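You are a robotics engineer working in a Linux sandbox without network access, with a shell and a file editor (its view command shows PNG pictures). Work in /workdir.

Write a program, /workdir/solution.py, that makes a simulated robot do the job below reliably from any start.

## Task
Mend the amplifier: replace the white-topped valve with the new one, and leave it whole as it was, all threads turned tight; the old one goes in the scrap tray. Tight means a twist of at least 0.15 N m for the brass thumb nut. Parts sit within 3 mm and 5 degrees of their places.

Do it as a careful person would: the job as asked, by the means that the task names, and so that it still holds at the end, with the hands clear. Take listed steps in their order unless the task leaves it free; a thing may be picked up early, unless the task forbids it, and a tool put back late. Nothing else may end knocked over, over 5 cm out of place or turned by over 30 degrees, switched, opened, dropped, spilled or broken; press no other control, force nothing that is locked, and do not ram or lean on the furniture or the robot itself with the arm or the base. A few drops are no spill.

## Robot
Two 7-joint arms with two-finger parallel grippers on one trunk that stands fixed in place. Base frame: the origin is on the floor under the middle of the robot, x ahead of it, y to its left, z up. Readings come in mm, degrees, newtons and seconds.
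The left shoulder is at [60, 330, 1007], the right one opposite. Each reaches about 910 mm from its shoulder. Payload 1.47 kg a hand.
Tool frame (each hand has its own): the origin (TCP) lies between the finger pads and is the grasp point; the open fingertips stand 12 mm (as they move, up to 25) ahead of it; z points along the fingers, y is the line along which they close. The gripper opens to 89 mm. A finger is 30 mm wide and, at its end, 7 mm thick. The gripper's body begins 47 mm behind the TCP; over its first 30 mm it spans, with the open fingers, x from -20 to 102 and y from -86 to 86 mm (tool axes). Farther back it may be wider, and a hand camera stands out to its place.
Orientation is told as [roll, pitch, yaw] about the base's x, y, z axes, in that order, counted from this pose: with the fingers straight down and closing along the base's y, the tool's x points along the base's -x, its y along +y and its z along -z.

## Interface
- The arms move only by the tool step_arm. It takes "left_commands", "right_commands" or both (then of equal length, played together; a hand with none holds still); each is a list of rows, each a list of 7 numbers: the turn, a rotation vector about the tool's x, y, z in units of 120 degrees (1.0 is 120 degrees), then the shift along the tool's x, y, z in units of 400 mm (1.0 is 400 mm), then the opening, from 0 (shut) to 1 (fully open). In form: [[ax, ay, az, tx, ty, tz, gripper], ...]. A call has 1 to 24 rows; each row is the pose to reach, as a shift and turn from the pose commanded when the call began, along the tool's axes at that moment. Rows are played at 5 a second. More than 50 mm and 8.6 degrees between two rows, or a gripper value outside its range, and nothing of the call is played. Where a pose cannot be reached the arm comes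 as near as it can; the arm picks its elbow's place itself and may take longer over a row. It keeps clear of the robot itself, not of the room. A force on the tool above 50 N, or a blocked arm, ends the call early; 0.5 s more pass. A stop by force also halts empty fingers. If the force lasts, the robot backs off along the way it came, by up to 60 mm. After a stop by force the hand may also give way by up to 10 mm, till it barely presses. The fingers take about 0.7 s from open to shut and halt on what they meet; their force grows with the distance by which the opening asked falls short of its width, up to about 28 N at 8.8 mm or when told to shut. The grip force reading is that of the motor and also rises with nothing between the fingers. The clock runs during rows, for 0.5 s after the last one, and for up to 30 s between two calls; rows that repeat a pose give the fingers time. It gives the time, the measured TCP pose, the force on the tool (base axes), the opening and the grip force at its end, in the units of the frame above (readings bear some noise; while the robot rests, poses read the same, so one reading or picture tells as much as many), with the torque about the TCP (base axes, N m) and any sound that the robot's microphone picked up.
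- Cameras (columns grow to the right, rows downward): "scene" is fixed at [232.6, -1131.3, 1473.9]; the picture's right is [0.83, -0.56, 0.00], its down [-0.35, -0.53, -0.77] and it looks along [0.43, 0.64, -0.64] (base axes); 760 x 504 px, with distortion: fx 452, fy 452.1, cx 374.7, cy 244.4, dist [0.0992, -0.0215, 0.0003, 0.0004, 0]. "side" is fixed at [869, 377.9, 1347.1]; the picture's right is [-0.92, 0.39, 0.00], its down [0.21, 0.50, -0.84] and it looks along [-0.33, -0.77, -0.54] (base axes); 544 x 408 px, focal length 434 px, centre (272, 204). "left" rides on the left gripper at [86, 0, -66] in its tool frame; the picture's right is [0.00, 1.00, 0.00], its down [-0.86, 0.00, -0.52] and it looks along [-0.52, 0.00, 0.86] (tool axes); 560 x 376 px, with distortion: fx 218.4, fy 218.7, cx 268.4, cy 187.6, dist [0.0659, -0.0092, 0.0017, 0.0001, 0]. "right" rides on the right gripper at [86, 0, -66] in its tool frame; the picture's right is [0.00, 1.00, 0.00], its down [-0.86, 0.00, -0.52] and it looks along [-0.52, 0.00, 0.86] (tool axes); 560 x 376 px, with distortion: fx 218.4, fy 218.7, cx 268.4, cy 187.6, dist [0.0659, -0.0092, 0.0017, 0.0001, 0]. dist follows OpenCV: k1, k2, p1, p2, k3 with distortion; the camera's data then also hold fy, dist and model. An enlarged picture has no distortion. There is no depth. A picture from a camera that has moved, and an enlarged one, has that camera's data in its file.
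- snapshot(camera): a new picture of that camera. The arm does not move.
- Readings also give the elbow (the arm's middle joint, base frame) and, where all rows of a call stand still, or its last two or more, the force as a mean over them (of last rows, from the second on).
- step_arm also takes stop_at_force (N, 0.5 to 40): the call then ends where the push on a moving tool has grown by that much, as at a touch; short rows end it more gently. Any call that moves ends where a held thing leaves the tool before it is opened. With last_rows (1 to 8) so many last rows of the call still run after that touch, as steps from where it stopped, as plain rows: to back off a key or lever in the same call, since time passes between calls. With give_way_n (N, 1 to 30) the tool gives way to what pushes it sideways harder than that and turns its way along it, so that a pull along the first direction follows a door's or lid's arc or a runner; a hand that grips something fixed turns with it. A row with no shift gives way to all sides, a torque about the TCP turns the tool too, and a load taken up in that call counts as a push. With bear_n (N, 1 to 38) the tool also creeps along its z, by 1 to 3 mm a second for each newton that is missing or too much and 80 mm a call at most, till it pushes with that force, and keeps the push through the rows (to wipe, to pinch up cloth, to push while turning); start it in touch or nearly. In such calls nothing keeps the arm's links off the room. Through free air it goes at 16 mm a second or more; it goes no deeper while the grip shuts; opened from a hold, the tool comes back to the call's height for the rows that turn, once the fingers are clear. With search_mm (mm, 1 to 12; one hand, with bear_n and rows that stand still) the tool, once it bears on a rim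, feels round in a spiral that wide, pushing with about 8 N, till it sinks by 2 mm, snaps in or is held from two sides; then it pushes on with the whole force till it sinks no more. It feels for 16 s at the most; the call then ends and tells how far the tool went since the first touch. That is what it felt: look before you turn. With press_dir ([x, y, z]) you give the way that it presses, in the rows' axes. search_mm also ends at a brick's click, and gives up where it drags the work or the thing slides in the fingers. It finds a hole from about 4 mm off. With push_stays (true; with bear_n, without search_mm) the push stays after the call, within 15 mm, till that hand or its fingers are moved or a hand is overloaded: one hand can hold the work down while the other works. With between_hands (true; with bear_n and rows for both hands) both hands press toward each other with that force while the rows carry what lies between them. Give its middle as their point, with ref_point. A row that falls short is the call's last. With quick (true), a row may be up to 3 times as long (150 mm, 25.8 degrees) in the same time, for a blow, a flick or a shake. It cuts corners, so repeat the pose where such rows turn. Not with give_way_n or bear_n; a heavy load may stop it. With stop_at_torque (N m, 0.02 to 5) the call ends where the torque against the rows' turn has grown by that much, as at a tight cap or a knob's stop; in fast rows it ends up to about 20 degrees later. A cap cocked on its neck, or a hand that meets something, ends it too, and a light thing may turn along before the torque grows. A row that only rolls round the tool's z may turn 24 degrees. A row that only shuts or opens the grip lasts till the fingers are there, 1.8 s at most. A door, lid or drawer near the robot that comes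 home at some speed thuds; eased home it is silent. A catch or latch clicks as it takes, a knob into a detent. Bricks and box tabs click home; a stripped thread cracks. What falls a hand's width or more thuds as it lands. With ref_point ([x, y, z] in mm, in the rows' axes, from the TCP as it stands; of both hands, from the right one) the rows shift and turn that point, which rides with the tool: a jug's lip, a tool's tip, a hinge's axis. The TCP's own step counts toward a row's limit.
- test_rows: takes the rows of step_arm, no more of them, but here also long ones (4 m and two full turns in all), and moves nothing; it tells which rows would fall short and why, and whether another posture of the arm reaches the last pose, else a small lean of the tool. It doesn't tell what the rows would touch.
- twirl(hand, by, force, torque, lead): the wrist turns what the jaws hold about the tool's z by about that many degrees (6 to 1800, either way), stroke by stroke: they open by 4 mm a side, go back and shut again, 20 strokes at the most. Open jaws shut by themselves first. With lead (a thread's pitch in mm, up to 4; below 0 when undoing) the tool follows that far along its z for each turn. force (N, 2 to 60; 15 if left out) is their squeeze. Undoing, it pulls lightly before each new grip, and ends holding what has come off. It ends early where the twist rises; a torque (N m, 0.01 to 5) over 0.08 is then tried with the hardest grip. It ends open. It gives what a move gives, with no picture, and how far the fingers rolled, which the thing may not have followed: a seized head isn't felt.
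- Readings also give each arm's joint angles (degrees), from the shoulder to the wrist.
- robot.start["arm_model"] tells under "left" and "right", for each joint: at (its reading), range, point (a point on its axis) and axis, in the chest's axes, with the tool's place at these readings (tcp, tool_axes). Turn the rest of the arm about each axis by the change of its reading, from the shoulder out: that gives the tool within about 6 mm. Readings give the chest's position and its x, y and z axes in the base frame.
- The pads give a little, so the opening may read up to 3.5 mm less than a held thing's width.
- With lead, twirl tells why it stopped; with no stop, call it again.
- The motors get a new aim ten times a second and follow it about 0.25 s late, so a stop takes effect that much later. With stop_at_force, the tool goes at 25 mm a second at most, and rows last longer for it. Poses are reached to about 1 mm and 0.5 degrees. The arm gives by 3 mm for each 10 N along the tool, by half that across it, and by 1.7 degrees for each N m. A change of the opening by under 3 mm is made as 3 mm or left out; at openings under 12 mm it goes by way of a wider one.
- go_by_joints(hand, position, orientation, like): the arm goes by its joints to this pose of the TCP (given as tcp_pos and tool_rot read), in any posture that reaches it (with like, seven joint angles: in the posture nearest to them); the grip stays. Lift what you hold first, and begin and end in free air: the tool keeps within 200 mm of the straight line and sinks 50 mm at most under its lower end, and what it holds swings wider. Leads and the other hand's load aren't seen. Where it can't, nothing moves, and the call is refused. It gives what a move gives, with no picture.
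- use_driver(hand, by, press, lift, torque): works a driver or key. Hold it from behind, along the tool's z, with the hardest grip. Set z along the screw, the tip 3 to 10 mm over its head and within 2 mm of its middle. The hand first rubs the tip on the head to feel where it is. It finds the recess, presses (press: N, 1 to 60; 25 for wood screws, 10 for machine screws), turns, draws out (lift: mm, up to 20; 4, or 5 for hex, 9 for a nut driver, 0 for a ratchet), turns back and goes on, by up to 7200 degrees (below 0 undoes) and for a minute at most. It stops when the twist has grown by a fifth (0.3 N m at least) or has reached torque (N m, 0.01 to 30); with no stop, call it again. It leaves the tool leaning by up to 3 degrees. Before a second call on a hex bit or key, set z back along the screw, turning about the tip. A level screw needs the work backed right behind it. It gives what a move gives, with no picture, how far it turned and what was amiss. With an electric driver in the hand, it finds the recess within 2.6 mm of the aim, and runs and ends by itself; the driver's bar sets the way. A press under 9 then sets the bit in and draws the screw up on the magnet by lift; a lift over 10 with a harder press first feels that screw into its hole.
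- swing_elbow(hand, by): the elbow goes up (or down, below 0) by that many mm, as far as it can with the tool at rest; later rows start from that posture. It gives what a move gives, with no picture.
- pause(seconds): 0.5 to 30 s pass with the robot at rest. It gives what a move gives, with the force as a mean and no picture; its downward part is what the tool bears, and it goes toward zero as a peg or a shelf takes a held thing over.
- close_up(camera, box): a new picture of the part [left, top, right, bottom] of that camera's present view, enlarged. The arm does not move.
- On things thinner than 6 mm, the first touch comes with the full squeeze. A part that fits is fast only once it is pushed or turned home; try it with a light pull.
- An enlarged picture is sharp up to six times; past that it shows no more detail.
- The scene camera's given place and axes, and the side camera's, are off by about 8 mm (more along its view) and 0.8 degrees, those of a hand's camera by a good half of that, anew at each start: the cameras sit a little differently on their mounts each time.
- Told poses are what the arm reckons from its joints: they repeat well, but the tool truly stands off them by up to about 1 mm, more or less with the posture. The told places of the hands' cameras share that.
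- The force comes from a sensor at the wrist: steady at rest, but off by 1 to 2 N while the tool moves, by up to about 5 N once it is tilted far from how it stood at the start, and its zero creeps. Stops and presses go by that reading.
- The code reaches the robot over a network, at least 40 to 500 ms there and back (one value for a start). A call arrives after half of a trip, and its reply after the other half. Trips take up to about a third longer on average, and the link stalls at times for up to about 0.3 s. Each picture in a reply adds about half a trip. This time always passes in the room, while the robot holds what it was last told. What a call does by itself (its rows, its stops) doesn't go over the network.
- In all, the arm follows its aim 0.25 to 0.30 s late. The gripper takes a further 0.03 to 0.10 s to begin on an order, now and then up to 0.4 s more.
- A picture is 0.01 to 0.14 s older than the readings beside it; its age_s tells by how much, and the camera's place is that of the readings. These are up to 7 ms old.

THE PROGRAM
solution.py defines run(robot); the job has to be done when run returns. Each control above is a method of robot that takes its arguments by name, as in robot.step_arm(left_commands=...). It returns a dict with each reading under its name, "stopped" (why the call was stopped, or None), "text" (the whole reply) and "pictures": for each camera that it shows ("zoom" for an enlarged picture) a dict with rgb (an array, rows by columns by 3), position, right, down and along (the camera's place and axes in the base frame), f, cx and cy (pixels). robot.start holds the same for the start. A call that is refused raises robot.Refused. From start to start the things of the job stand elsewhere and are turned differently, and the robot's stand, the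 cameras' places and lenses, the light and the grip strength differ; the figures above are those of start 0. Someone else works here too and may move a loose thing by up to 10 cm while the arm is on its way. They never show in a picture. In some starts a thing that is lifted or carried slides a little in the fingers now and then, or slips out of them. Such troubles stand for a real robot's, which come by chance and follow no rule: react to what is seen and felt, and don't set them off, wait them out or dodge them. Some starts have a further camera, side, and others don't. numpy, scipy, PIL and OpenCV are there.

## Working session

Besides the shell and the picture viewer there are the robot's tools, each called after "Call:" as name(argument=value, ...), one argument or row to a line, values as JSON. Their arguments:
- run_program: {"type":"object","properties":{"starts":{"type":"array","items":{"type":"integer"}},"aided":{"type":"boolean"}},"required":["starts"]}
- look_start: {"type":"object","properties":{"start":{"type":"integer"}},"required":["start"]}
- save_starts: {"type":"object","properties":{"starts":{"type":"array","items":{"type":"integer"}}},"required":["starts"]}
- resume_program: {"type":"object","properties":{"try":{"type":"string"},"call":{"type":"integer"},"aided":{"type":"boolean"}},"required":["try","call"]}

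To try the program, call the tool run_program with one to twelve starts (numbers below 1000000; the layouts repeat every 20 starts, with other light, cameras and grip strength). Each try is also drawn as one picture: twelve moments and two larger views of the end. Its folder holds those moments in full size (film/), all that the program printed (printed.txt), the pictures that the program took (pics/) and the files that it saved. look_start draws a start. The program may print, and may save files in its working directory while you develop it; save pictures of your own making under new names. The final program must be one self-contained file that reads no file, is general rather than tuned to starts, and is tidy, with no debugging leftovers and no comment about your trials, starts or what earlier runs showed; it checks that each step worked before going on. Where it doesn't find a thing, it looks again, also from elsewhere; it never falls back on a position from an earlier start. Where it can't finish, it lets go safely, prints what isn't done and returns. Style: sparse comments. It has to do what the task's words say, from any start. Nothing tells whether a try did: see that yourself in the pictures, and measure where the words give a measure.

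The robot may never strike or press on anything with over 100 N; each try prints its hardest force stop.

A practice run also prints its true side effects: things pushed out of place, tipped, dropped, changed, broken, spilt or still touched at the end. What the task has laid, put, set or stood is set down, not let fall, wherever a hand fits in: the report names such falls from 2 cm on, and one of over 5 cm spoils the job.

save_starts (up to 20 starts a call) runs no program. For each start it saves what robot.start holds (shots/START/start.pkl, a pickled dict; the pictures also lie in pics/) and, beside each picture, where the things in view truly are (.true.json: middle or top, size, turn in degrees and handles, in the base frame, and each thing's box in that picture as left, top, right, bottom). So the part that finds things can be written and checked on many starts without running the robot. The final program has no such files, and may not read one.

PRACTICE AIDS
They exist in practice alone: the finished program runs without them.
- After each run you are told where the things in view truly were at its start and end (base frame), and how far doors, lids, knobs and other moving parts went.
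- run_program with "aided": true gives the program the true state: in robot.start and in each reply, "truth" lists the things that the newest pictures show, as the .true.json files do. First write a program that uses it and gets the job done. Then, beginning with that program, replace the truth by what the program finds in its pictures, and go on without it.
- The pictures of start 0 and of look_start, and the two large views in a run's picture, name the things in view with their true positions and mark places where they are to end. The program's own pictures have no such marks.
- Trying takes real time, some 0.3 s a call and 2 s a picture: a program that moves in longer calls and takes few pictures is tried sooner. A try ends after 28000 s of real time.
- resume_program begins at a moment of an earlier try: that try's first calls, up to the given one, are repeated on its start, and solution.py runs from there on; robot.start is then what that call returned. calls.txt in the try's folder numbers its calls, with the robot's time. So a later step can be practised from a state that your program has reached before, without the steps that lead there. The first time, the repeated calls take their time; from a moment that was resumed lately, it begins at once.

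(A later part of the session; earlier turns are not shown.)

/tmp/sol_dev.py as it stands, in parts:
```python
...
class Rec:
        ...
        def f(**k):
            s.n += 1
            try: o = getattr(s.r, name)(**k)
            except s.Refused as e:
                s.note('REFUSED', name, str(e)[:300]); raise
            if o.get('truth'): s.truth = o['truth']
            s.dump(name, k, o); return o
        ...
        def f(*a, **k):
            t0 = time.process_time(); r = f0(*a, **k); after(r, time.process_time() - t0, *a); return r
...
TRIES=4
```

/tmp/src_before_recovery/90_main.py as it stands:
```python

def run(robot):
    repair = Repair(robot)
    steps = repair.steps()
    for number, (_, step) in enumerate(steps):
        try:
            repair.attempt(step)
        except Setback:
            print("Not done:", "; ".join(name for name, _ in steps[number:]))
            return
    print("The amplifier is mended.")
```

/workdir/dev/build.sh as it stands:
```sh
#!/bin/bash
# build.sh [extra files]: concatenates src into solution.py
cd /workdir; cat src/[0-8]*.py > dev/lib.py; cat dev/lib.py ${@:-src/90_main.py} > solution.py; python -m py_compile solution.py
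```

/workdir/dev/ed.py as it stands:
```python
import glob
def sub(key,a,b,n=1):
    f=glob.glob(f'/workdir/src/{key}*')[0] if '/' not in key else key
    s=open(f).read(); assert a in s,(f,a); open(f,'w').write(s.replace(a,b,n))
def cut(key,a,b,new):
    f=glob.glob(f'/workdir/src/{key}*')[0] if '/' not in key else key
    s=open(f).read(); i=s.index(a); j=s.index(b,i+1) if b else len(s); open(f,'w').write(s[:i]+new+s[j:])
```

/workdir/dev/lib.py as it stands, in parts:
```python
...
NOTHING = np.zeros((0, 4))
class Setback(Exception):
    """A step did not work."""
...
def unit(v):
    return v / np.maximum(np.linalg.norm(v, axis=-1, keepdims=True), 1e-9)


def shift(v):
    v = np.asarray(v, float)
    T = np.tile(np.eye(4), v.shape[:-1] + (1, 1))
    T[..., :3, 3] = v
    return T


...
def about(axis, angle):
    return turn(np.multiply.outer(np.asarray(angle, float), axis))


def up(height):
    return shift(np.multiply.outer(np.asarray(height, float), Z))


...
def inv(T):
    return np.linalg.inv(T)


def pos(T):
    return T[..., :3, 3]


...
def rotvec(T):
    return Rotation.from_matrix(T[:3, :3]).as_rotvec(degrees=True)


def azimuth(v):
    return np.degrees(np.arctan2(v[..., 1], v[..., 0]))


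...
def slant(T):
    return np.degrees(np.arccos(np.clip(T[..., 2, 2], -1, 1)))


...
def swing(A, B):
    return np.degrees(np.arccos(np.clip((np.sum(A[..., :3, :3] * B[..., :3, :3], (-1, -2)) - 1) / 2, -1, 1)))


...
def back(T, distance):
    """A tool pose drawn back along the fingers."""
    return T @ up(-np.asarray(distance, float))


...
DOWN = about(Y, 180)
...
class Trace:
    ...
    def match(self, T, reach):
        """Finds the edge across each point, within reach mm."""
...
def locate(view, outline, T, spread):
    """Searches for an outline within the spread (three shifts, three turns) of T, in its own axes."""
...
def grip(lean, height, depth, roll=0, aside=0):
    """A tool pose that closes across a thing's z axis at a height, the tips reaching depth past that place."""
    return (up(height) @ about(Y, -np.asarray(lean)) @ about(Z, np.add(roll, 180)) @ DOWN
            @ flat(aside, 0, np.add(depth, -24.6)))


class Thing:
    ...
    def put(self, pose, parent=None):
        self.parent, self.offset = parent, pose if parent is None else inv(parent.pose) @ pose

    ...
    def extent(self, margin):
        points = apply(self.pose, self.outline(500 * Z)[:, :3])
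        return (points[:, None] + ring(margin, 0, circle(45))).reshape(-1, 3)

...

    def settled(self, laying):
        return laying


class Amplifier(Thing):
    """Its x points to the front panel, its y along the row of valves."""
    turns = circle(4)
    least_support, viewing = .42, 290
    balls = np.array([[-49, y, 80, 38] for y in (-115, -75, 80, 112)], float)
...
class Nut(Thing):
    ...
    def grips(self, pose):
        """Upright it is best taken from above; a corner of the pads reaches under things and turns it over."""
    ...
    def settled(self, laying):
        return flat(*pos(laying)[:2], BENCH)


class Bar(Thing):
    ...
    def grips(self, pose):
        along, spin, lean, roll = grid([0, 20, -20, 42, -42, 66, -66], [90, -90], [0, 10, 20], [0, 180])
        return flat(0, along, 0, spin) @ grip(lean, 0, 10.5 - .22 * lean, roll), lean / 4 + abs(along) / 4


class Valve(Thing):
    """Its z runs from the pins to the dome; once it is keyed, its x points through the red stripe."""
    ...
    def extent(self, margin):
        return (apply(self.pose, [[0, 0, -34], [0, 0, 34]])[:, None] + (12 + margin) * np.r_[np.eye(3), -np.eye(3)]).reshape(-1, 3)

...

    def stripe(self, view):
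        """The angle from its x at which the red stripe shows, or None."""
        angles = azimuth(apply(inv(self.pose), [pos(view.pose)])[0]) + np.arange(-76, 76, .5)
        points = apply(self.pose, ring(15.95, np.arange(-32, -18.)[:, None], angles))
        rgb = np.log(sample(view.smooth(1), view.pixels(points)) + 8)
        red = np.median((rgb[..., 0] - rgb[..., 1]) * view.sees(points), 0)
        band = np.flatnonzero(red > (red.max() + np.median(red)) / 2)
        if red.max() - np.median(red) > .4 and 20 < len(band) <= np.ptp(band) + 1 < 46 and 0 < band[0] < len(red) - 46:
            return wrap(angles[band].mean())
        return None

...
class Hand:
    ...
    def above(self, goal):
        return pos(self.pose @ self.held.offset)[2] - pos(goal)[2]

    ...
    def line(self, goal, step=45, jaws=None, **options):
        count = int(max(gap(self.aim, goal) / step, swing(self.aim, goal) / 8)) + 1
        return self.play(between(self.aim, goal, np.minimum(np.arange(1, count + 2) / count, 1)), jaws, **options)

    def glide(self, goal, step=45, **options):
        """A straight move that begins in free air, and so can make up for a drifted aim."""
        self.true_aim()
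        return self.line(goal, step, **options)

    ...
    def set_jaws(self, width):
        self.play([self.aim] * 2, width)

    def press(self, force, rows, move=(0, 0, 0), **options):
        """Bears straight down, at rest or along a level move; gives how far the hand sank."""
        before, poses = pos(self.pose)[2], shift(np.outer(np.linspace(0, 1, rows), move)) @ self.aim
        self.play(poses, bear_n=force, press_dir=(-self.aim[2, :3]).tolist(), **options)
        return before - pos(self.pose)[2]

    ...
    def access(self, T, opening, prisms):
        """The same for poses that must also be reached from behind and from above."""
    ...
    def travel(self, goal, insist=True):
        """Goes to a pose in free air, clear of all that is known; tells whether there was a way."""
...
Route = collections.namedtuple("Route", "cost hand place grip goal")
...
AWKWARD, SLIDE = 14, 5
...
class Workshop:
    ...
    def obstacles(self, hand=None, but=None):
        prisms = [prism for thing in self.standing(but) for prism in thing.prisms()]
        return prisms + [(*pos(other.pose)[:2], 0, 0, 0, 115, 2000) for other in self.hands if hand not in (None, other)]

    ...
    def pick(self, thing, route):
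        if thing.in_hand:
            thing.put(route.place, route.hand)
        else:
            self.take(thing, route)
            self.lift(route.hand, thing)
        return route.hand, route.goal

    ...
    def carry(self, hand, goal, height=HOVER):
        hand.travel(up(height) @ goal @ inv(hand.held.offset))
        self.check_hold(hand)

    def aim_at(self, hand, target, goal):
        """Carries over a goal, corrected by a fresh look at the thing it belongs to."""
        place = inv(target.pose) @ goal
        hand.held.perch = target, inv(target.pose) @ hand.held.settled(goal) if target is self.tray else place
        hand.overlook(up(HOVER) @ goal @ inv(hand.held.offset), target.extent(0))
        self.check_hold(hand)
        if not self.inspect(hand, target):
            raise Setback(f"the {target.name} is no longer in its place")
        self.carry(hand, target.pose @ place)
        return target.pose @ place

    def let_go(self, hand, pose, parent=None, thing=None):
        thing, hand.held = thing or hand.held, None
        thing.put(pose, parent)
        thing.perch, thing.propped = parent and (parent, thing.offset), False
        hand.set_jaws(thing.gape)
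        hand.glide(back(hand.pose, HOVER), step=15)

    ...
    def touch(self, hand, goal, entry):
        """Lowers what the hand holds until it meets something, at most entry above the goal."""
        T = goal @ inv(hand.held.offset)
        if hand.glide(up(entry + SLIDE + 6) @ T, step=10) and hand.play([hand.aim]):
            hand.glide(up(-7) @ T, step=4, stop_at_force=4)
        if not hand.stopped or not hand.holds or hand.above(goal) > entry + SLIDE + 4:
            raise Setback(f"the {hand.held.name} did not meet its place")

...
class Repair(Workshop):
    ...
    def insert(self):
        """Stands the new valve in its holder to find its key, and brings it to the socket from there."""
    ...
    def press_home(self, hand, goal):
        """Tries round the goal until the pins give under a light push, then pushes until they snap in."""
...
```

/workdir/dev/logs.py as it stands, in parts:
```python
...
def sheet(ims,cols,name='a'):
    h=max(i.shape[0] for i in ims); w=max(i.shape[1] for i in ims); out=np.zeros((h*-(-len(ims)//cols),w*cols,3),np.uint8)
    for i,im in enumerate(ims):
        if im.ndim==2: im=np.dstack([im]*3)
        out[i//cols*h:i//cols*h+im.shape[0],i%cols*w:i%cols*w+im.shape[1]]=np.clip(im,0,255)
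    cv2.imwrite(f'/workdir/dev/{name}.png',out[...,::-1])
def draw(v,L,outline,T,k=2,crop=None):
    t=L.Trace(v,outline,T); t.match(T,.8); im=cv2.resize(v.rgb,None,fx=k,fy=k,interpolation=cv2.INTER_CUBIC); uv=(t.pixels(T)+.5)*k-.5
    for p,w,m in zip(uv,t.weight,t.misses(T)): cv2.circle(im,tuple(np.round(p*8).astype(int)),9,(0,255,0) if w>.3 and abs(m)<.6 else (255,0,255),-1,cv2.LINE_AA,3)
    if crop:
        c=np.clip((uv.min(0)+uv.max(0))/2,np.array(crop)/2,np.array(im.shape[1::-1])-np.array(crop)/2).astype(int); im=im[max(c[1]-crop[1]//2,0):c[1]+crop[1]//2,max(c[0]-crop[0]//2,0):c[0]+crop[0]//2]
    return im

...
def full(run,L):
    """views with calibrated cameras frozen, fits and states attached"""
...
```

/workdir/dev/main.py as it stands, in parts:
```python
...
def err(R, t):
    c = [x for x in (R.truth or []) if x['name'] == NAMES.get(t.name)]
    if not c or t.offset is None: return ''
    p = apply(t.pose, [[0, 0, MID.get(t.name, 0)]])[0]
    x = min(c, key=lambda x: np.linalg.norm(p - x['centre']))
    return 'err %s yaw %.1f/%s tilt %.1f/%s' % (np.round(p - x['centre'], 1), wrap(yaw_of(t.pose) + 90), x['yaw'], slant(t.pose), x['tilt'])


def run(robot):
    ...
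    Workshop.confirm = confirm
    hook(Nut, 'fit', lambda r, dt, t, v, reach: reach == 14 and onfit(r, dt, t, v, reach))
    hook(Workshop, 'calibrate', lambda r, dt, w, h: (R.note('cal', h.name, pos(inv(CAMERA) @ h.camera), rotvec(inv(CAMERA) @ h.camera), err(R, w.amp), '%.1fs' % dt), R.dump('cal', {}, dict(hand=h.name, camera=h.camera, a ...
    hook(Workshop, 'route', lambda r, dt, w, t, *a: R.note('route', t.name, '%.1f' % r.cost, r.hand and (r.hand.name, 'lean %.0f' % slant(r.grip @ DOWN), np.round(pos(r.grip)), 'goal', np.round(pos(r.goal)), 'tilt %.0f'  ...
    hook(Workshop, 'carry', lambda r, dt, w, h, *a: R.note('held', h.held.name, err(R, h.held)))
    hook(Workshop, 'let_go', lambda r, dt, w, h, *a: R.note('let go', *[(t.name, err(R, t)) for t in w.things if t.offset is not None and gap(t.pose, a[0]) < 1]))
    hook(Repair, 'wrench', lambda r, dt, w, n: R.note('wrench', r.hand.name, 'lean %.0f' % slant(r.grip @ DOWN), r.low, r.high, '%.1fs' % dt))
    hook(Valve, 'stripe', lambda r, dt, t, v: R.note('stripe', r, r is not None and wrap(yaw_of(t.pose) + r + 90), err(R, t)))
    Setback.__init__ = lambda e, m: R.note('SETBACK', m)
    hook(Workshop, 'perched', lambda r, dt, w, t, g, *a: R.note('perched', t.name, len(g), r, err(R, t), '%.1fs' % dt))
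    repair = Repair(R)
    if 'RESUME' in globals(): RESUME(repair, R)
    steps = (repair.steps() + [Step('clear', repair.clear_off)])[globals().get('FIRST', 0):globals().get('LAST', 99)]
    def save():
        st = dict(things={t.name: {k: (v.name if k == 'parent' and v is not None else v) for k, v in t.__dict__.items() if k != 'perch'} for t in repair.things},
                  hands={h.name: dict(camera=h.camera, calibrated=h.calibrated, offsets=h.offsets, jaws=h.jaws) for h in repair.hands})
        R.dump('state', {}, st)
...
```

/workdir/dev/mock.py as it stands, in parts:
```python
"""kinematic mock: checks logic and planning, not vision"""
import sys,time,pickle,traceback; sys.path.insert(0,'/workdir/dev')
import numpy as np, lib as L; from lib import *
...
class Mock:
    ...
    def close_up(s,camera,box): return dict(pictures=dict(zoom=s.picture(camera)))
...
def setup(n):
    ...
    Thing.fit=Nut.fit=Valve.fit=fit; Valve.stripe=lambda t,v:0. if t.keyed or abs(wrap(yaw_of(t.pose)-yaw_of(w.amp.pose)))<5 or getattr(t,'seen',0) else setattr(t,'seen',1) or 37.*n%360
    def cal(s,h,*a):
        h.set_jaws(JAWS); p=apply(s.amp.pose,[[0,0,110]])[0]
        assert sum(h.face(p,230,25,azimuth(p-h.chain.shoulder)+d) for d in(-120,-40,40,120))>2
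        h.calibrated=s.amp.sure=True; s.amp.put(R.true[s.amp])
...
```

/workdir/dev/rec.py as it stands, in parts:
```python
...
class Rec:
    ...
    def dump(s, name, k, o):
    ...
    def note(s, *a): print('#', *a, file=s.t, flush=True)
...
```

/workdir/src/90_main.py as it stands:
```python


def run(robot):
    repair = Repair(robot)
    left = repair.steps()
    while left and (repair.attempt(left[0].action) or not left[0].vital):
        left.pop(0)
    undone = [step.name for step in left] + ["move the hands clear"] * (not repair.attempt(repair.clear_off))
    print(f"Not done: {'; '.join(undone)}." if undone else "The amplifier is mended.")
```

```bash
cd /workdir; for d in runs/02[123]_*; do l=$(grep "# route new valve" $d/trace.txt | grep "840" | tail -1 | sed -E "s/.*\('(l|r)[a-z]*', 'lean ([0-9]*)'.*/\1\2/"); n=$(grep -c "press_home.*'bear_n': 10" $d/trace.txt); p=$(grep "press_home.*'bear_n': 30" $d/trace.txt | sed -E "s/.*\] \[([^]]*)\] F \[([^]]*)\].*(snap|\} *)$/F(\2) \3/" | tr '\n' ' '); f=$(grep "# stripe" $d/trace.txt | tail -1 | sed -E 's/# stripe ([-0-9]*\.?[0-9]?)[0-9e-]* [^ ]* /\1 /'); echo "${d:5} $l n=$n $p | $f"; done | cut -c1-170
```

```text
021_start20 r16 n=1 F(-2.9 0.6 29.0) snap  | -0.5 err [0.5 0.2 0. ] yaw -98.6/-99.0 tilt 0.2/1
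021_start21 r0 n=1 F(-2.8 0.3 28.9) snap  | 0.3 err [-0.9  0.5  0. ] yaw -140.6/-140.0 tilt 0.2/1
021_start22  n=0  | 
021_start23  n=0  | 
021_start24 r0 n=1 F(-2.7 -2.0 28.2) snap  | 0.0 err [-1.  -1.5  0. ] yaw -91.6/-92.0 tilt 0.5/1
021_start25 r0 n=1 F(-2.1 0.0 29.1) snap  | -1.4 err [-1.9  0.3  0. ] yaw -110.6/-112.0 tilt 0.5/1
021_start26 r8 n=1 F(-2.2 -0.8 25.4) snap  | 0.6 err [0.1 0.4 0. ] yaw -104.4/-104.0 tilt 0.5/0
021_start27 l8 n=1 F(-3.2 0.5 29.3) snap  | -0.5 err [-0.3  1.   0. ] yaw -76.2/-76.0 tilt 0.6/1
021_start28 r0 n=1 F(-0.8 -1.6 29.1) snap  | 2.3 err [ 0.  -0.5  0. ] yaw -109.5/-107.0 tilt 0.2/1
021_start29 r0 n=1 F(-1.0 0.1 28.3) snap  | -0.5 err [-1.3  1.5  0. ] yaw -115.2/-116.0 tilt 0.5/1
021_start30 r8 n=1 F(-2.8 0.6 29.2) snap  | 0.7 err [-0.3 -1.3 -0. ] yaw -74.8/-74.0 tilt 0.4/1
021_start31 r8 n=1 F(-2.3 -1.7 28.0) snap  | -0.9 err [-0.1 -0.   0. ] yaw -48.7/-50.0 tilt 0.3/1
022_start22 r0 n=1 F(-2.2 0.8 29.0) snap  | -1.8 err [-0.9 -0.1  0. ] yaw -82.7/-84.0 tilt 0.3/1
022_start23 r0 n=1 F(-1.4 -0.2 28.2) snap  | -0.6 err [-0.5  0.2  0. ] yaw -92.9/-93.0 tilt 0.5/1
022_start32  n=0  | 
022_start33 r0 n=6 F(-1.6 -1.4 27.7) snap  | -0.1 err [ 0.6 -1.   0. ] yaw -89.7/-90.0 tilt 0.6/1
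022_start34  n=0  | 
022_start35  n=0  | 
022_start36  n=0  | 
022_start37  n=0  | 
022_start38  n=0  | 
022_start39 r0 n=1 F(-3.5 -2.2 28.5) snap  | -0.0 err [1.1 0.8 0. ] yaw -80.0/-80.0 tilt 0.1/1
023_start40 r16 n=1 F(-2.2 1.7 28.9) snap  | -0.9 err [-0.7 -0.5  0. ] yaw -98.6/-99.0 tilt 0.5/1
023_start41 r0 n=1 F(-2.1 -0.6 28.4) snap  | -0.8 err [ 1.3 -0.4  0. ] yaw -141.4/-142.0 tilt 0.6/1
023_start50 r8 n=1 F(-2.7 1.3 29.0) snap  | -0.2 err [-0.5 -0.6 -0. ] yaw -74.5/-75.0 tilt 0.3/0
023_start51 r8 n=1 F(-2.2 -1.6 27.6) snap  | 0.6 err [-0.2  0.6  0. ] yaw -48.4/-48.0 tilt 0.5/1
023_start52 l24 n=8 F(-1.1 0.2 28.9) }  F(-4.2 1.5 28.8) snap  | 0.0 err [-1.7 -1.  -0. ] yaw -66.1/-66.0 tilt 0.2/1
023_start53 r0 n=1 F(-1.9 0.6 28.1) snap  | -0.0 err [-1.2 -0.8  0. ] yaw -89.7/-90.0 tilt 0.4/1
023_start54 l16 n=1 F(-4.8 0.3 28.4) snap  | -0.5 err [ 0.2  0.8 -1. ] yaw -44.0/-44.0 tilt 0.8/1
023_start55 r0 n=1 F(-2.8 -0.1 28.6) snap  | -1.0 err [ 0.5 -0.4  0. ] yaw -58.3/-59.0 tilt 0.3/0
023_start56 r16 n=1 F(-3.6 -3.7 29.1) snap  | -0.0 err [-0.6 -0.1  0. ] yaw -106.1/-106.0 tilt 0.4/1
023_start57 r0 n=3 F(-1.9 -1.3 28.9) snap  | 0.4 err [-0.9 -1.5  0. ] yaw -54.2/-54.0 tilt 0.2/0
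023_start58 r0 n=1 F(-2.7 -0.8 29.3) snap  | -0.4 err [-1.1  0.7 -0. ] yaw -75.6/-76.0 tilt 0.4/0
023_start59 r0 n=1 F(-0.8 -1.7 27.2) snap  | 2.8 err [ 1.1 -0.5  0. ] yaw -79.8/-77.0 tilt 0.0/1
```

```bash
cd /workdir; grep -n " 49[01]\.[0-9] s\| 489\.[0-9] s" runs/023_start52/calls.txt; cat > /tmp/o.py <<'E'
RUN='023_start52'; TAG='plug in the new valve'; WORKING='left'; TRIES=1; LAST=0
def AFTER(w,R):
    h=w.working; h.jaws=0; v=w.new; v.keyed=True; goal=w.socket.pose
    v.put(up(45)@goal,h); h.held=v
    def tv():
        t=min([t for t in R.truth if t['name']=='valve'],key=lambda t:np.linalg.norm(np.array(t['centre'])-pos(h.pose)))
        return '%s y%s t%s'%(np.round(t['centre']-pos(goal)),t['yaw'],t['tilt'])
    np.set_printoptions(precision=1)
    def st(s):
        T=goal@inv(v.offset); return ['|',s,pos(h.pose)-pos(T),'%.1f'%swing(h.pose,T),h.force,'SNAP' if 'snap' in h.text else '']
    def trial(mode,d,release=False):
        out=[mode,d]
        try:
            w.touch(h,shift([*d,0])@goal,13); h.press(10,5); out+=st('10'); T0=h.pose
            if mode=='A': h.press(30,10,give_way_n=2); out+=st('30g')
            if mode=='B': h.press(30,10); out+=st('30')
            if mode=='D': h.press(36,10,give_way_n=2); out+=st('36g')
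            if mode=='E': h.press(30,10,give_way_n=4); out+=st('30g4')
            if mode=='C':
                lean=(h.aim[:3,2]*[1,1,0]); h.press(30,10,move=-4*lean+h.force*[.3,.3,0]); out+=st('30c')
            if 'snap' not in h.text: h.press(37,8); out+=st('37')
            h.press(1,5); out+=[tv()]
        except Setback as e: out+=[e]
        print(*out)
        if not release:
            h.line(up(25)@h.pose,step=5); h.glide(up(45)@goal@inv(v.offset))
    for mode in 'ABCDE':
        for d in ((0,0),(-1,1),(1,-1)): trial(mode,d)
    trial('C',(0,0),True); w.let_go(h,goal,w.socket); print(tv())
    P,c=v.grips(goal); c=c+h.access(goal@P,v.gape,w.obstacles(but=v)); c[slant(P@DOWN)<40]=np.inf
    r=Route(0,h,goal,P[c.argmin()],goal); print('regrip',c.min(),slant(r.grip@DOWN)); w.pick(v,r)
    for mode in 'ABCDE':
        for d in ((0,0),(1,-1)): trial(mode,d)
E
dev/build.sh dev/rec.py dev/main.py dev/x_res.py /tmp/o.py
```

```text
245:245 489.4 s step_arm
246:246 490.8 s step_arm
247:247 491.6 s step_arm
```

Call:
resume_program(
  try="023_start52",
  call=245,
  aided=true,
)

```text
start 52: the program crashed; ended at 671 s after 112 calls; force stops 0; side effects: none; picture: runs/025_start52/film.png
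truly, at the start (base frame, mm): valve power amplifier middle [705.0, 186.0, 821.0], turned -66.0 degrees; retaining bar middle [668.0, 169.0, 884.0], turned -66.0 degrees; valve middle [653.0, 202.0, 840.0], turned -66.0 degrees; valve middle [554.0, -137.0, 755.0], turned -6.0 degrees; brass thumb nut middle [635.0, 244.0, 897.0], turned -66.0 degrees; brass thumb nut middle [702.0, 94.0, 897.0], turned -66.0 degrees; white-topped valve middle [683.0, 136.0, 840.0], turned -66.0 degrees; poweramp scrap top [657.0, 496.0, 744.0], turned -123.0 degrees; power amplifier presence knob middle [669.0, 41.0, 771.0], turned to 100.0 degrees (shut 0.0, open 270.0); power amplifier level knob middle [650.0, 82.0, 771.0], turned to 100.0 degrees (shut 0.0, open 270.0); valve holder middle [682.0, -151.0, 752.0], turned -65.0 degrees
truly, at the end (base frame, mm): valve power amplifier middle [705.0, 186.0, 821.0], turned -66.0 degrees; retaining bar middle [723.0, 619.0, 746.0], turned -30.0 degrees; valve middle [653.0, 202.0, 840.0], turned -66.0 degrees; valve middle [716.0, 110.0, 814.0], turned 154.0 degrees; brass thumb nut middle [640.0, 382.0, 746.0], turned 88.0 degrees; brass thumb nut middle [640.0, -39.0, 746.0], turned 102.0 degrees; white-topped valve middle [665.0, 485.0, 759.0], turned 20.0 degrees; poweramp scrap top [657.0, 496.0, 744.0], turned -123.0 degrees; power amplifier level knob middle [650.0, 82.0, 771.0], turned to 100.0 degrees (shut 0.0, open 270.0); power amplifier presence knob middle [669.0, 41.0, 771.0], turned to 100.0 degrees (shut 0.0, open 270.0); valve holder middle [682.0, -151.0, 752.0], turned -65.0 degrees; amplifier leaflet middle [992.0, 0.0, 873.0], turned -96.0 degrees; scrap tray middle [657.0, 496.0, 755.0], turned -123.0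 degrees
truly, parts that move: power amplifier presence knob turns from 0 (shut) to 270 (open) degrees: 100 at the start, 100 to 100 on the way, 100 at the end; power amplifier level knob turns from 0 (shut) to 270 (open) degrees: 100 at the start, 100 to 100 on the way, 100 at the end
2.3  0.5  7.4]  | 30g [ 4.4 -2.6  2.6] 2.7 [-1.3 -0.4 28.6]  | 37 [ 4.2 -2.3 -0.7] 3.3 [-6.1  1.4 37. ] SNAP [ 1. -1.  0.] y-67.0 t1
A (-1, 1) | 10 [-0.6  0.8  5. ] 0.2 [-3.   0.5  7.8]  | 30g [ 0.5  0.6 -2.4] 3.3 [-2.9  0.8 28.3] SNAP [-1.  0.  0.] y-67.0 t2
A (1, -1) | 10 [ 2.7 -1.2 11.3] 0.7 [-2.   0.6  9.3]  | 30g [ 6.3 -2.2 10.5] 2.9 [-1.8 -0.2 29.6]  | 37 [ 8.1 -4.1  8.7] 3.7 [-0.6 -2.5 35.8]  [ 0. -2.  9.] y-68.0 t1
B (0, 0) | 10 [ 0.9 -0.4  1.7] 0.3 [-1.8  0.3  9.7]  | 30 [ 3.9 -1.9 -3.9] 1.4 [-8.7  2.2 29.6] SNAP [ 2. -2.  1.] y-68.0 t2
B (-1, 1) | 10 [0.2 1.2 1.6] 0.2 [-2.4  0.3  8.6]  | 30 [ 2.7 -1.  -4.8] 1.5 [-8.7  1.  29.1] SNAP [ 1. -1.  0.] y-69.0 t1
B (1, -1) | 10 [ 2.7 -1.2  8. ] 0.6 [-2.4  0.4 10.4]  | 30 [ 7.3 -5.7  7.2] 2.2 [-3.3 -1.7 29.3]  | 37 [10.7 -8.   4.6] 3.3 [ 0.7 -0.4 -0.7]  [10. -9. 12.] y-69.0 t6
C (0, 0) | 10 [ 1.5 -0.1  4. ] 0.2 [-1.4  0.1  9.1]  | 30c [ 8.1 -8.7 -1.7] 2.9 [ 6.5 -9.7 27.2]  | 37 [11.2 -9.3 -6.5] 3.6 [ 0.5 -0.7 -0.6]  [10. -9.  6.] y-70.0 t30
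C (-1, 1) the new valve did not meet its place
C (1, -1) the new valve did not meet its place
D (0, 0) the new valve did not meet its place
D (-1, 1) the new valve did not meet its place
D (1, -1) the new valve did not meet its place
E (0, 0) the new valve did not meet its place
E (-1, 1) the new valve did not meet its place
E (1, -1) the new valve did not meet its place
C (0, 0) the new valve did not meet its place
[-30.  65.   0.] y-66.0 t0
regrip 10.043618478833455 41.999999999999986
Traceback (most recent call last):
  File "solution.py", line 2007, in run
    if 'RESUME' in globals(): RESUME(repair, R)
                              ~~~~~~^^^^^^^^^^^
  File "solution.py", line 2060, in RESUME
    if 'AFTER' in globals(): AFTER(w, R)
                             ~~~~~^^^^^^
  File "solution.py", line 2091, in AFTER
    r=Route(0,h,goal,P[c.argmin()],goal); print('regrip',c.min(),slant(r.grip@DOWN)); w.pick(v,r)
                                                                                      ~~~~~~^^^^^
  File "solution.py", line 1463, in pick
    self.take(thing, route)
    ~~~~~~~~~^^^^^^^^^^^^^^
  File "solution.py", line 1441, in take
    raise Setback(f"the fingers missed the {thing.name}")
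<run_path>.Setback: the fingers missed the new valve
```

```bash
cd /workdir; cat > /tmp/o.py <<'E'
RUN='023_start52'; TAG='plug in the new valve'; WORKING='left'; TRIES=1; LAST=0
def AFTER(w,R):
    h=w.working; h.jaws=0; v=w.new; v.keyed=True; goal=w.socket.pose
    v.put(up(45)@goal,h); h.held=v; G=inv(v.offset); S=np.array([683,136.3,840]); out_=unit((pos(goal)-h.chain.shoulder)*[1,1,0]); side=np.cross(Z,out_)
    rel=lambda d:np.array([d@out_,d@side,d[2]])
    def tr(): return min([t for t in R.truth if t['name']=='valve'],key=lambda t:np.linalg.norm(np.array(t['centre'])-pos(h.pose)))
    def tv(): t=tr(); return '%s y%s t%s'%(np.round(rel(t['centre']-S)),t['yaw'],t['tilt'])
    np.set_printoptions(precision=1)
    def st(s):
        T=goal@G; return ['|',s,rel(pos(h.pose)-pos(T)),'%.1f'%swing(h.pose,T),rel(h.force),'SNAP' if 'snap' in h.text else '']
    def trial(mode,d):
        out=[mode,d]; ok=False
        try:
            w.touch(h,shift(d*out_)@goal,13); out+=[tv()]
            s=h.press(10,5,move=-out_*(1 if mode in 'FGH' else 0)); out+=st('10')
            if s>1.5 or h.above(goal)<7.5:
                if mode=='A': h.press(30,10,give_way_n=2)
                if mode=='F': h.press(30,10,move=-2*out_,give_way_n=2)
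                if mode=='G': h.press(30,10,move=-2.5*out_)
                if mode=='H': h.press(30,10,move=-2.5*out_,give_way_n=5)
                out+=st('30'); ok='snap' in h.text
            h.press(1,5); out+=[tv()]
        except Setback as e: out+=[e]
        print(*out,file=R.t); return ok
    def cycle(mode,d,G2=None):
        nonlocal G
        ok=trial(mode,d)
        for k in (-1.5,-.5,-2.5):
            if ok: break
            h.line(up(25)@h.pose,step=5); h.glide(up(45)@goal@G); ok=trial('A',k)
        if not ok: raise SystemExit
        h.set_jaws(v.gape); G=G if G2 is None else G2
        if G2 is not None: h.glide(back(h.pose,45)); h.held=None; v.put(goal,w.socket); h.travel(back(goal@G,45)); h.held=v
        v.parent=h; v.offset=inv(G); h.glide(goal@G); h.glide(goal@G); h.set_jaws(0); h.line(up(45)@goal@G,step=15,stop_at_force=25)
    for mode in 'AFGH':
        for d in (0,1.2,-1.2): cycle(mode,d)
    P,c=v.grips(goal); c=c+h.access(goal@P,v.gape,w.obstacles(but=v)); c[slant(P@DOWN)<40]=np.inf
    cycle('A',-1,P[c.argmin()]); print('lean 42',file=R.t)
    for mode in 'AFGH':
        for d in (0,1.2,-1.2): cycle(mode,d)
E
dev/build.sh dev/rec.py dev/main.py dev/x_res.py /tmp/o.py
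```

```text
(no output)
```

Call:
resume_program(
  try="023_start52",
  call=245,
  aided=true,
)

```text
start 52: the program ran to its end; ended at 546 s after 37 calls; force stops 0; side effects: poweramp valve b is still touched; picture: runs/026_start52/film.png
truly, at the start (base frame, mm): valve power amplifier middle [705.0, 186.0, 821.0], turned -66.0 degrees; retaining bar middle [668.0, 169.0, 884.0], turned -66.0 degrees; valve middle [653.0, 202.0, 840.0], turned -66.0 degrees; valve middle [554.0, -137.0, 755.0], turned -6.0 degrees; brass thumb nut middle [635.0, 244.0, 897.0], turned -66.0 degrees; brass thumb nut middle [702.0, 94.0, 897.0], turned -66.0 degrees; white-topped valve middle [683.0, 136.0, 840.0], turned -66.0 degrees; poweramp scrap top [657.0, 496.0, 744.0], turned -123.0 degrees; power amplifier presence knob middle [669.0, 41.0, 771.0], turned to 100.0 degrees (shut 0.0, open 270.0); power amplifier level knob middle [650.0, 82.0, 771.0], turned to 100.0 degrees (shut 0.0, open 270.0); valve holder middle [682.0, -151.0, 752.0], turned -65.0 degrees
truly, at the end (base frame, mm): valve power amplifier middle [705.0, 186.0, 821.0], turned -66.0 degrees; retaining bar middle [723.0, 619.0, 746.0], turned -30.0 degrees; valve middle [653.0, 202.0, 840.0], turned -66.0 degrees; valve middle [683.0, 134.0, 853.0], turned -70.0 degrees; brass thumb nut middle [640.0, 382.0, 746.0], turned 88.0 degrees; brass thumb nut middle [640.0, -39.0, 746.0], turned 102.0 degrees; white-topped valve middle [665.0, 485.0, 759.0], turned 20.0 degrees; poweramp scrap top [657.0, 496.0, 744.0], turned -123.0 degrees; power amplifier level knob middle [650.0, 82.0, 771.0], turned to 100.0 degrees (shut 0.0, open 270.0); power amplifier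 presence knob middle [669.0, 41.0, 771.0], turned to 100.0 degrees (shut 0.0, open 270.0); valve holder middle [682.0, -151.0, 752.0], turned -65.0 degrees; amplifier leaflet middle [992.0, 0.0, 873.0], turned -96.0 degrees; scrap tray middle [657.0, 496.0, 755.0], turned -123.0 degrees
truly, parts that move: power amplifier presence knob turns from 0 (shut) to 270 (open) degrees: 100 at the start, 100 to 100 on the way, 100 at the end; power amplifier level knob turns from 0 (shut) to 270 (open) degrees: 100 at the start, 100 to 100 on the way, 100 at the end
```

```bash
cd /workdir; grep "^[A-H] \|^lean" runs/026_start52/trace.txt | cut -c1-200
```

```text
A 0 [ 0. -0. 11.] y-66.0 t1 | 10 [ 1.2 -0.2  6.3] 0.2 [-1.9 -0.2  6.4]  | 30 [ 4.3 -0.9 -0.3] 2.8 [-0.3 -0.2 24.6] SNAP [ 0. -0.  0.] y-67.0 t0
A 1.2 [ 4. -2. 13.] y-70.0 t2 | 10 [ 2.5  0.1 20.1] 0.5 [-1.8 -0.2  9.9]  [ 4. -1. 13.] y-70.0 t2
A -1.5 [ 2. -2. 13.] y-70.0 t2 | 10 [ 0.6  0.5 20. ] 0.4 [-1.6  0.2  9. ]  [ 2. -2. 13.] y-70.0 t2
A -0.5 [ 1. -1. 13.] y-70.0 t2 | 10 [ 0.2  0.6 20.1] 0.7 [-1.9 -0.1 10.3]  [ 1. -1. 13.] y-70.0 t2
A -2.5 [ 0. -1. 13.] y-70.0 t2 | 10 [-0.2  0.  20.1] 0.8 [-1.1  0.3  9.4]  [ 1. -2. 13.] y-70.0 t2
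```

```bash
cd /workdir; for d in runs/02[0-3]_*; do grep "^# held" $d/trace.txt | python -c "
import sys,re
for l in sys.stdin:
    m=re.match(r'# held (.*) err \[(.*)\] yaw (.*)/(.*) tilt (.*)/(.*)',l)
    if not m: continue
    e=[float(x) for x in m[2].split()]
    if max(map(abs,e))>2.4 or abs(float(m[5])-float(m[6]))>1.6: print('$d'[5:],l.strip()[7:])
"; done | cut -c1-120; cat runs/02[0-3]_*/trace.txt | grep -c "^# held"; head -30 dev/t_inhand.py
```

```text
020_start1 bar err [0.3 0.2 0.8] yaw 179.8/180.0 tilt 0.1/9
020_start18 bar err [ 0.5 -0.6  0.7] yaw 90.1/90.0 tilt 0.1/7
020_start8 bar err [-0.1 -0.  -0.2] yaw -149.8/-150.0 tilt 0.2/8
021_start20 new valve err [-2.1  1.3  3.5] yaw 53.9/-138.0 tilt 0.2/3
021_start20 new valve err [-0.6 -0.9  9.3] yaw -98.4/-99.0 tilt 0.2/1
021_start20 bar err [0.5 0.3 2.8] yaw -98.7/-99.0 tilt 0.1/0
021_start23 bar err [0.3 0.1 4.4] yaw 90.1/90.0 tilt 0.1/0
021_start25 first nut err [ 1.2 -0.9  0.2] yaw -118.4/50.0 tilt 0.1/2
021_start28 new valve err [ 0.6 -0.6  3. ] yaw 86.5/-163.0 tilt 0.2/1
021_start28 bar err [ 0.2 -0.2  4.6] yaw -109.7/-110.0 tilt 0.1/0
021_start30 new valve err [-0.3  0.2  0.7] yaw 124.5/-144.0 tilt 0.3/2
021_start31 old valve err [-0.3  0.6  0.4] yaw -30.5/-120.0 tilt 61.8/60
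021_start31 old valve err [-0.3  0.6  0.4] yaw -30.5/-120.0 tilt 61.8/60
022_start22 bar err [0.3 0.4 2.7] yaw -75.0/-75.0 tilt 0.2/0
022_start22 old valve err [-14.8   4.    8.7] yaw -105.8/-14.0 tilt 62.1/62
022_start22 old valve err [-14.8   4.    8.7] yaw -105.8/-14.0 tilt 62.1/62
022_start22 new valve err [-0.1  0.6  6.4] yaw -82.5/-84.0 tilt 0.2/1
022_start22 bar err [-0. -0.  4.] yaw -82.7/97.0 tilt 0.1/0
022_start33 new valve err [-0.1  0.  -2.5] yaw 96.4/29.0 tilt 0.1/1
022_start33 new valve err [-0.1  0.4  3.6] yaw -89.9/-90.0 tilt 0.1/4
023_start40 first nut err [-0.  -2.8  0.3] yaw 179.9/14.0 tilt 0.1/0
023_start50 first nut err [ 0.9 -2.6  0.1] yaw -179.9/81.0 tilt 0.1/0
023_start50 old valve err [ 2.7 -0.7  1.5] yaw -110.8/159.0 tilt 62.0/62
023_start50 old valve err [ 2.7 -0.7  1.5] yaw -110.8/159.0 tilt 62.0/62
023_start51 old valve err [0.7 1.1 1.4] yaw -31.1/-121.0 tilt 61.9/60
023_start51 old valve err [0.7 1.1 1.4] yaw -31.1/-121.0 tilt 61.9/60
023_start52 old valve err [-2.5  4.6  4.8] yaw -154.0/88.0 tilt 62.0/61
023_start52 old valve err [-2.5  4.6  4.8] yaw -154.0/88.0 tilt 62.0/61
023_start52 new valve err [-0.8  1.6  4.4] yaw -66.1/-65.0 tilt 0.2/2
023_start52 first nut err [ 0.6 -1.1  0.8] yaw -141.9/-149.0 tilt 0.1/2
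023_start53 first nut err [ 0.2 -0.1 -0.1] yaw -117.9/132.0 tilt 0.2/2
023_start54 new valve err [0.9 0.6 1.5] yaw 88.1/-116.0 tilt 0.2/2
023_start54 old valve err [-0.5 -0.4  0.1] yaw 139.2/21.0 tilt 62.0/60
023_start54 old valve err [-0.5 -0.4  0.1] yaw 139.2/21.0 tilt 62.0/60
023_start57 old valve err [-0.1 -0.2  1. ] yaw -117.4/153.0 tilt 62.1/60
023_start57 old valve err [-0.1 -0.2  1. ] yaw -117.4/153.0 tilt 62.1/60
023_start57 second nut err [ 0.1  0.1 -0.7] yaw -146.4/167.0 tilt 0.3/2
023_start57 first nut err [ 0.2 -1.3 -0.4] yaw -174.2/-30.0 tilt 0.0/2
023_start59 old valve err [-0.2 -0.1  1.3] yaw -130.5/139.0 tilt 61.8/60
023_start59 old valve err [-0.2 -0.1  1.3] yaw -130.5/139.0 tilt 61.8/60
284
import sys; sys.path.insert(0,'dev')
from logs import *; import lib as L; from lib import *
np.set_printoptions(precision=1, suppress=True, linewidth=170)
# t_inhand.py run name n0 n1 : truth of a thing relative to the acting hand
run,name,n0,n1=sys.argv[1],sys.argv[2],int(sys.argv[3]),int(sys.argv[4])
for n,nm,k,o,st,tag in load(run,False):
    if not(n0<=n<=n1) or 'clock' not in o: continue
    h = k.get('hand') or k.get('camera') or ('left' if 'left_commands' in k else 'right')
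    if h+'_tcp_pos' not in o: continue
    T=shift(o[h+'_tcp_pos']); T[:3,:3]=Rotation.from_euler('xyz',o[h+'_tool_rot'],degrees=True).as_matrix()@DOWN[:3,:3]
    c=[t for t in o.get('truth') or [] if t['name']==name]
    if c:
        t=min(c,key=lambda t:np.linalg.norm(np.array(t['centre'])-pos(T)))
        print(n,st[1][:10],st[2][:10],np.array(t['centre']),'yaw',t['yaw'],'tilt',t['tilt'],'in tool',apply(inv(T),[t['centre']])[0],'relyaw %.1f'%wrap(t['yaw']-o[h+'_tool_rot'][2]))
```

```bash
cd /workdir; cat > /tmp/e.py <<'E'
import sys; sys.path.insert(0,'/workdir/dev')
from ed import *
sub('40','''    def settled(self, laying):
        return laying


''','''    def settled(self, laying):
        return laying

    def gauge(self):
        """Corrects its pose for a slide in the fingers that hold it."""


''')
sub('40','''    def stripe(self, view):''','''    def gauge(self):
        hand = self.parent
        view = hand.close_up(self.extent(12))
        view.blockers = NOTHING
        spin = about(Z, azimuth(self.offset[1, :3]) - 90)
        pose, support = locate(view, self.outline, self.pose @ spin, (5, .3, 18, .3, 6, 0))
        if support > self.least_support:
            self.put(pose @ inv(spin), hand)
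            angle = self.stripe(view) if self.keyed else None
            if angle is not None and abs(angle) < 15:
                self.put(self.pose @ about(Z, angle), hand)

    def stripe(self, view):''')
sub('60','''        self.carry(hand, target.pose @ place)
''','''        hand.held.gauge()
        self.carry(hand, target.pose @ place)
''')
sub('60','if hand.glide(up(entry + SLIDE + 6) @ T, step=10) and','if hand.glide(up(entry + SLIDE + 6) @ T, step=10, stop_at_force=8) and')
sub('/workdir/dev/main.py',"    Setback.__init__ =","""    gauge0, locate0 = Valve.gauge, locate
    def gauge(t):
        e0, p0, got = err(R, t), t.pose, []
        globals()['locate'] = lambda *a: got.append(locate0(*a)) or got[-1]
        try: gauge0(t)
        finally: globals()['locate'] = locate0
        R.note('gauge', t.name, 'lean %.0f' % slant(t.offset @ DOWN), 'sup %.2f' % got[0][1], 'moved', np.round(pos(inv(p0) @ t.pose), 1), np.round(rotvec(inv(p0) @ t.pose), 1), '| was', e0, '| now', err(R, t))
        R.dump('fit', {}, dict(thing=t.name, prior=p0, pose=got[0][0], sup=got[0][1], reach='held', camera=t.parent.camera))
    Valve.gauge = gauge
    Setback.__init__ =""")
sub('/workdir/dev/mock.py',"    def cal(s,h,*a):","    Valve.gauge=lambda t:None\n    def cal(s,h,*a):")
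sub('/tmp/o.py',"""            w.touch(h,shift(d*out_)@goal,13); out+=[tv()]""","""            v.gauge(); w.carry(h,goal); w.touch(h,shift(d*out_)@goal,13); out+=[tv()]""")
sub('/tmp/o.py',"T=goal@G; return","T=goal@inv(v.offset); return")
E
python /tmp/e.py; dev/build.sh dev/rec.py dev/main.py dev/x_res.py /tmp/o.py
```

```text
(no output)
```

Call:
resume_program(
  try="023_start52",
  call=245,
  aided=true,
)

```text
start 52: the program ran to its end; ended at 527 s after 26 calls; force stops 0; side effects: poweramp valve b is still touched; picture: runs/027_start52/film.png
truly, at the start (base frame, mm): valve power amplifier middle [705.0, 186.0, 821.0], turned -66.0 degrees; retaining bar middle [668.0, 169.0, 884.0], turned -66.0 degrees; valve middle [653.0, 202.0, 840.0], turned -66.0 degrees; valve middle [554.0, -137.0, 755.0], turned -6.0 degrees; brass thumb nut middle [635.0, 244.0, 897.0], turned -66.0 degrees; brass thumb nut middle [702.0, 94.0, 897.0], turned -66.0 degrees; white-topped valve middle [683.0, 136.0, 840.0], turned -66.0 degrees; poweramp scrap top [657.0, 496.0, 744.0], turned -123.0 degrees; power amplifier presence knob middle [669.0, 41.0, 771.0], turned to 100.0 degrees (shut 0.0, open 270.0); power amplifier level knob middle [650.0, 82.0, 771.0], turned to 100.0 degrees (shut 0.0, open 270.0); valve holder middle [682.0, -151.0, 752.0], turned -65.0 degrees
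truly, at the end (base frame, mm): valve power amplifier middle [705.0, 186.0, 821.0], turned -66.0 degrees; retaining bar middle [723.0, 619.0, 746.0], turned -30.0 degrees; valve middle [653.0, 202.0, 840.0], turned -66.0 degrees; valve middle [678.0, 140.0, 855.0], turned -66.0 degrees; brass thumb nut middle [640.0, 382.0, 746.0], turned 88.0 degrees; brass thumb nut middle [640.0, -39.0, 746.0], turned 102.0 degrees; white-topped valve middle [665.0, 485.0, 759.0], turned 20.0 degrees; poweramp scrap top [657.0, 496.0, 744.0], turned -123.0 degrees; power amplifier level knob middle [650.0, 82.0, 771.0], turned to 100.0 degrees (shut 0.0, open 270.0); power amplifier presence knob middle [669.0, 41.0, 771.0], turned to 100.0 degrees (shut 0.0, open 270.0); valve holder middle [682.0, -151.0, 752.0], turned -65.0 degrees; amplifier leaflet middle [992.0, 0.0, 873.0], turned -96.0 degrees; scrap tray middle [657.0, 496.0, 755.0], turned -123.0 degrees
truly, parts that move: power amplifier presence knob turns from 0 (shut) to 270 (open) degrees: 100 at the start, 100 to 100 on the way, 100 at the end; power amplifier level knob turns from 0 (shut) to 270 (open) degrees: 100 at the start, 100 to 100 on the way, 100 at the end
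```

```bash
cd /workdir; grep "^[A-H] \|^lean\|^# gauge" runs/027_start52/trace.txt | sed 's/gauge new valve//' | cut -c1-200
```

```text
#  lean 30 sup 0.75 moved [ -0.1   0.4 -20.1] [-6.1 -2.  -0. ] | was err [-0.4  1.   1. ] yaw -66.1/-66.0 tilt 0.0/1 | now err [  0.8   0.7 -19.1] yaw -66.0/-66.0 tilt 6.4/1
A 0 the new valve did not meet its place
#  lean 31 sup 0.77 moved [-0.2  1.1  0.3] [-0.7 -0.2 -0. ] | was err [  0.2   0.6 -19.9] yaw -65.9/-66.0 tilt 6.7/1 | now err [  0.9  -0.3 -19.7] yaw -65.9/-66.0 tilt 7.4/1
A -1.5 the new valve did not meet its place
#  lean 31 sup 0.87 moved [ 0.4 -0.6 -2.1] [ 0.2  0.  -0. ] | was err [  0.9  -0.7 -19.8] yaw -65.5/-66.0 tilt 7.1/1 | now err [  0.2  -0.1 -21.8] yaw -65.5/-66.0 tilt 6.9/1
A -0.5 the new valve did not meet its place
#  lean 31 sup 0.85 moved [ 0.1  0.1 -2.4] [0.1 0.  0. ] | was err [ -0.    0.4 -21.2] yaw -66.1/-66.0 tilt 6.9/1 | now err [ -0.3   0.5 -23.5] yaw -66.1/-66.0 tilt 6.8/1
A -2.5 the new valve did not meet its place
```

```bash
cd /workdir; cat > /tmp/t.py <<'E'
import sys; sys.path.insert(0,'/workdir/dev')
from logs import *; import lib as L; from lib import *
V=[v for v in full('027_start52',L) if v.fits]
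v=V[0]; f=v.fits[0]; v.hand.camera=f['camera']
print(v.rgb.shape,v.focal)
sheet([draw(v,L,Valve('a').outline,f['prior'],1.6),draw(v,L,Valve('a').outline,f['pose'],1.6)],2)
E
python /tmp/t.py
```

```text
(375, 560, 3) [924.8 924.8]
```

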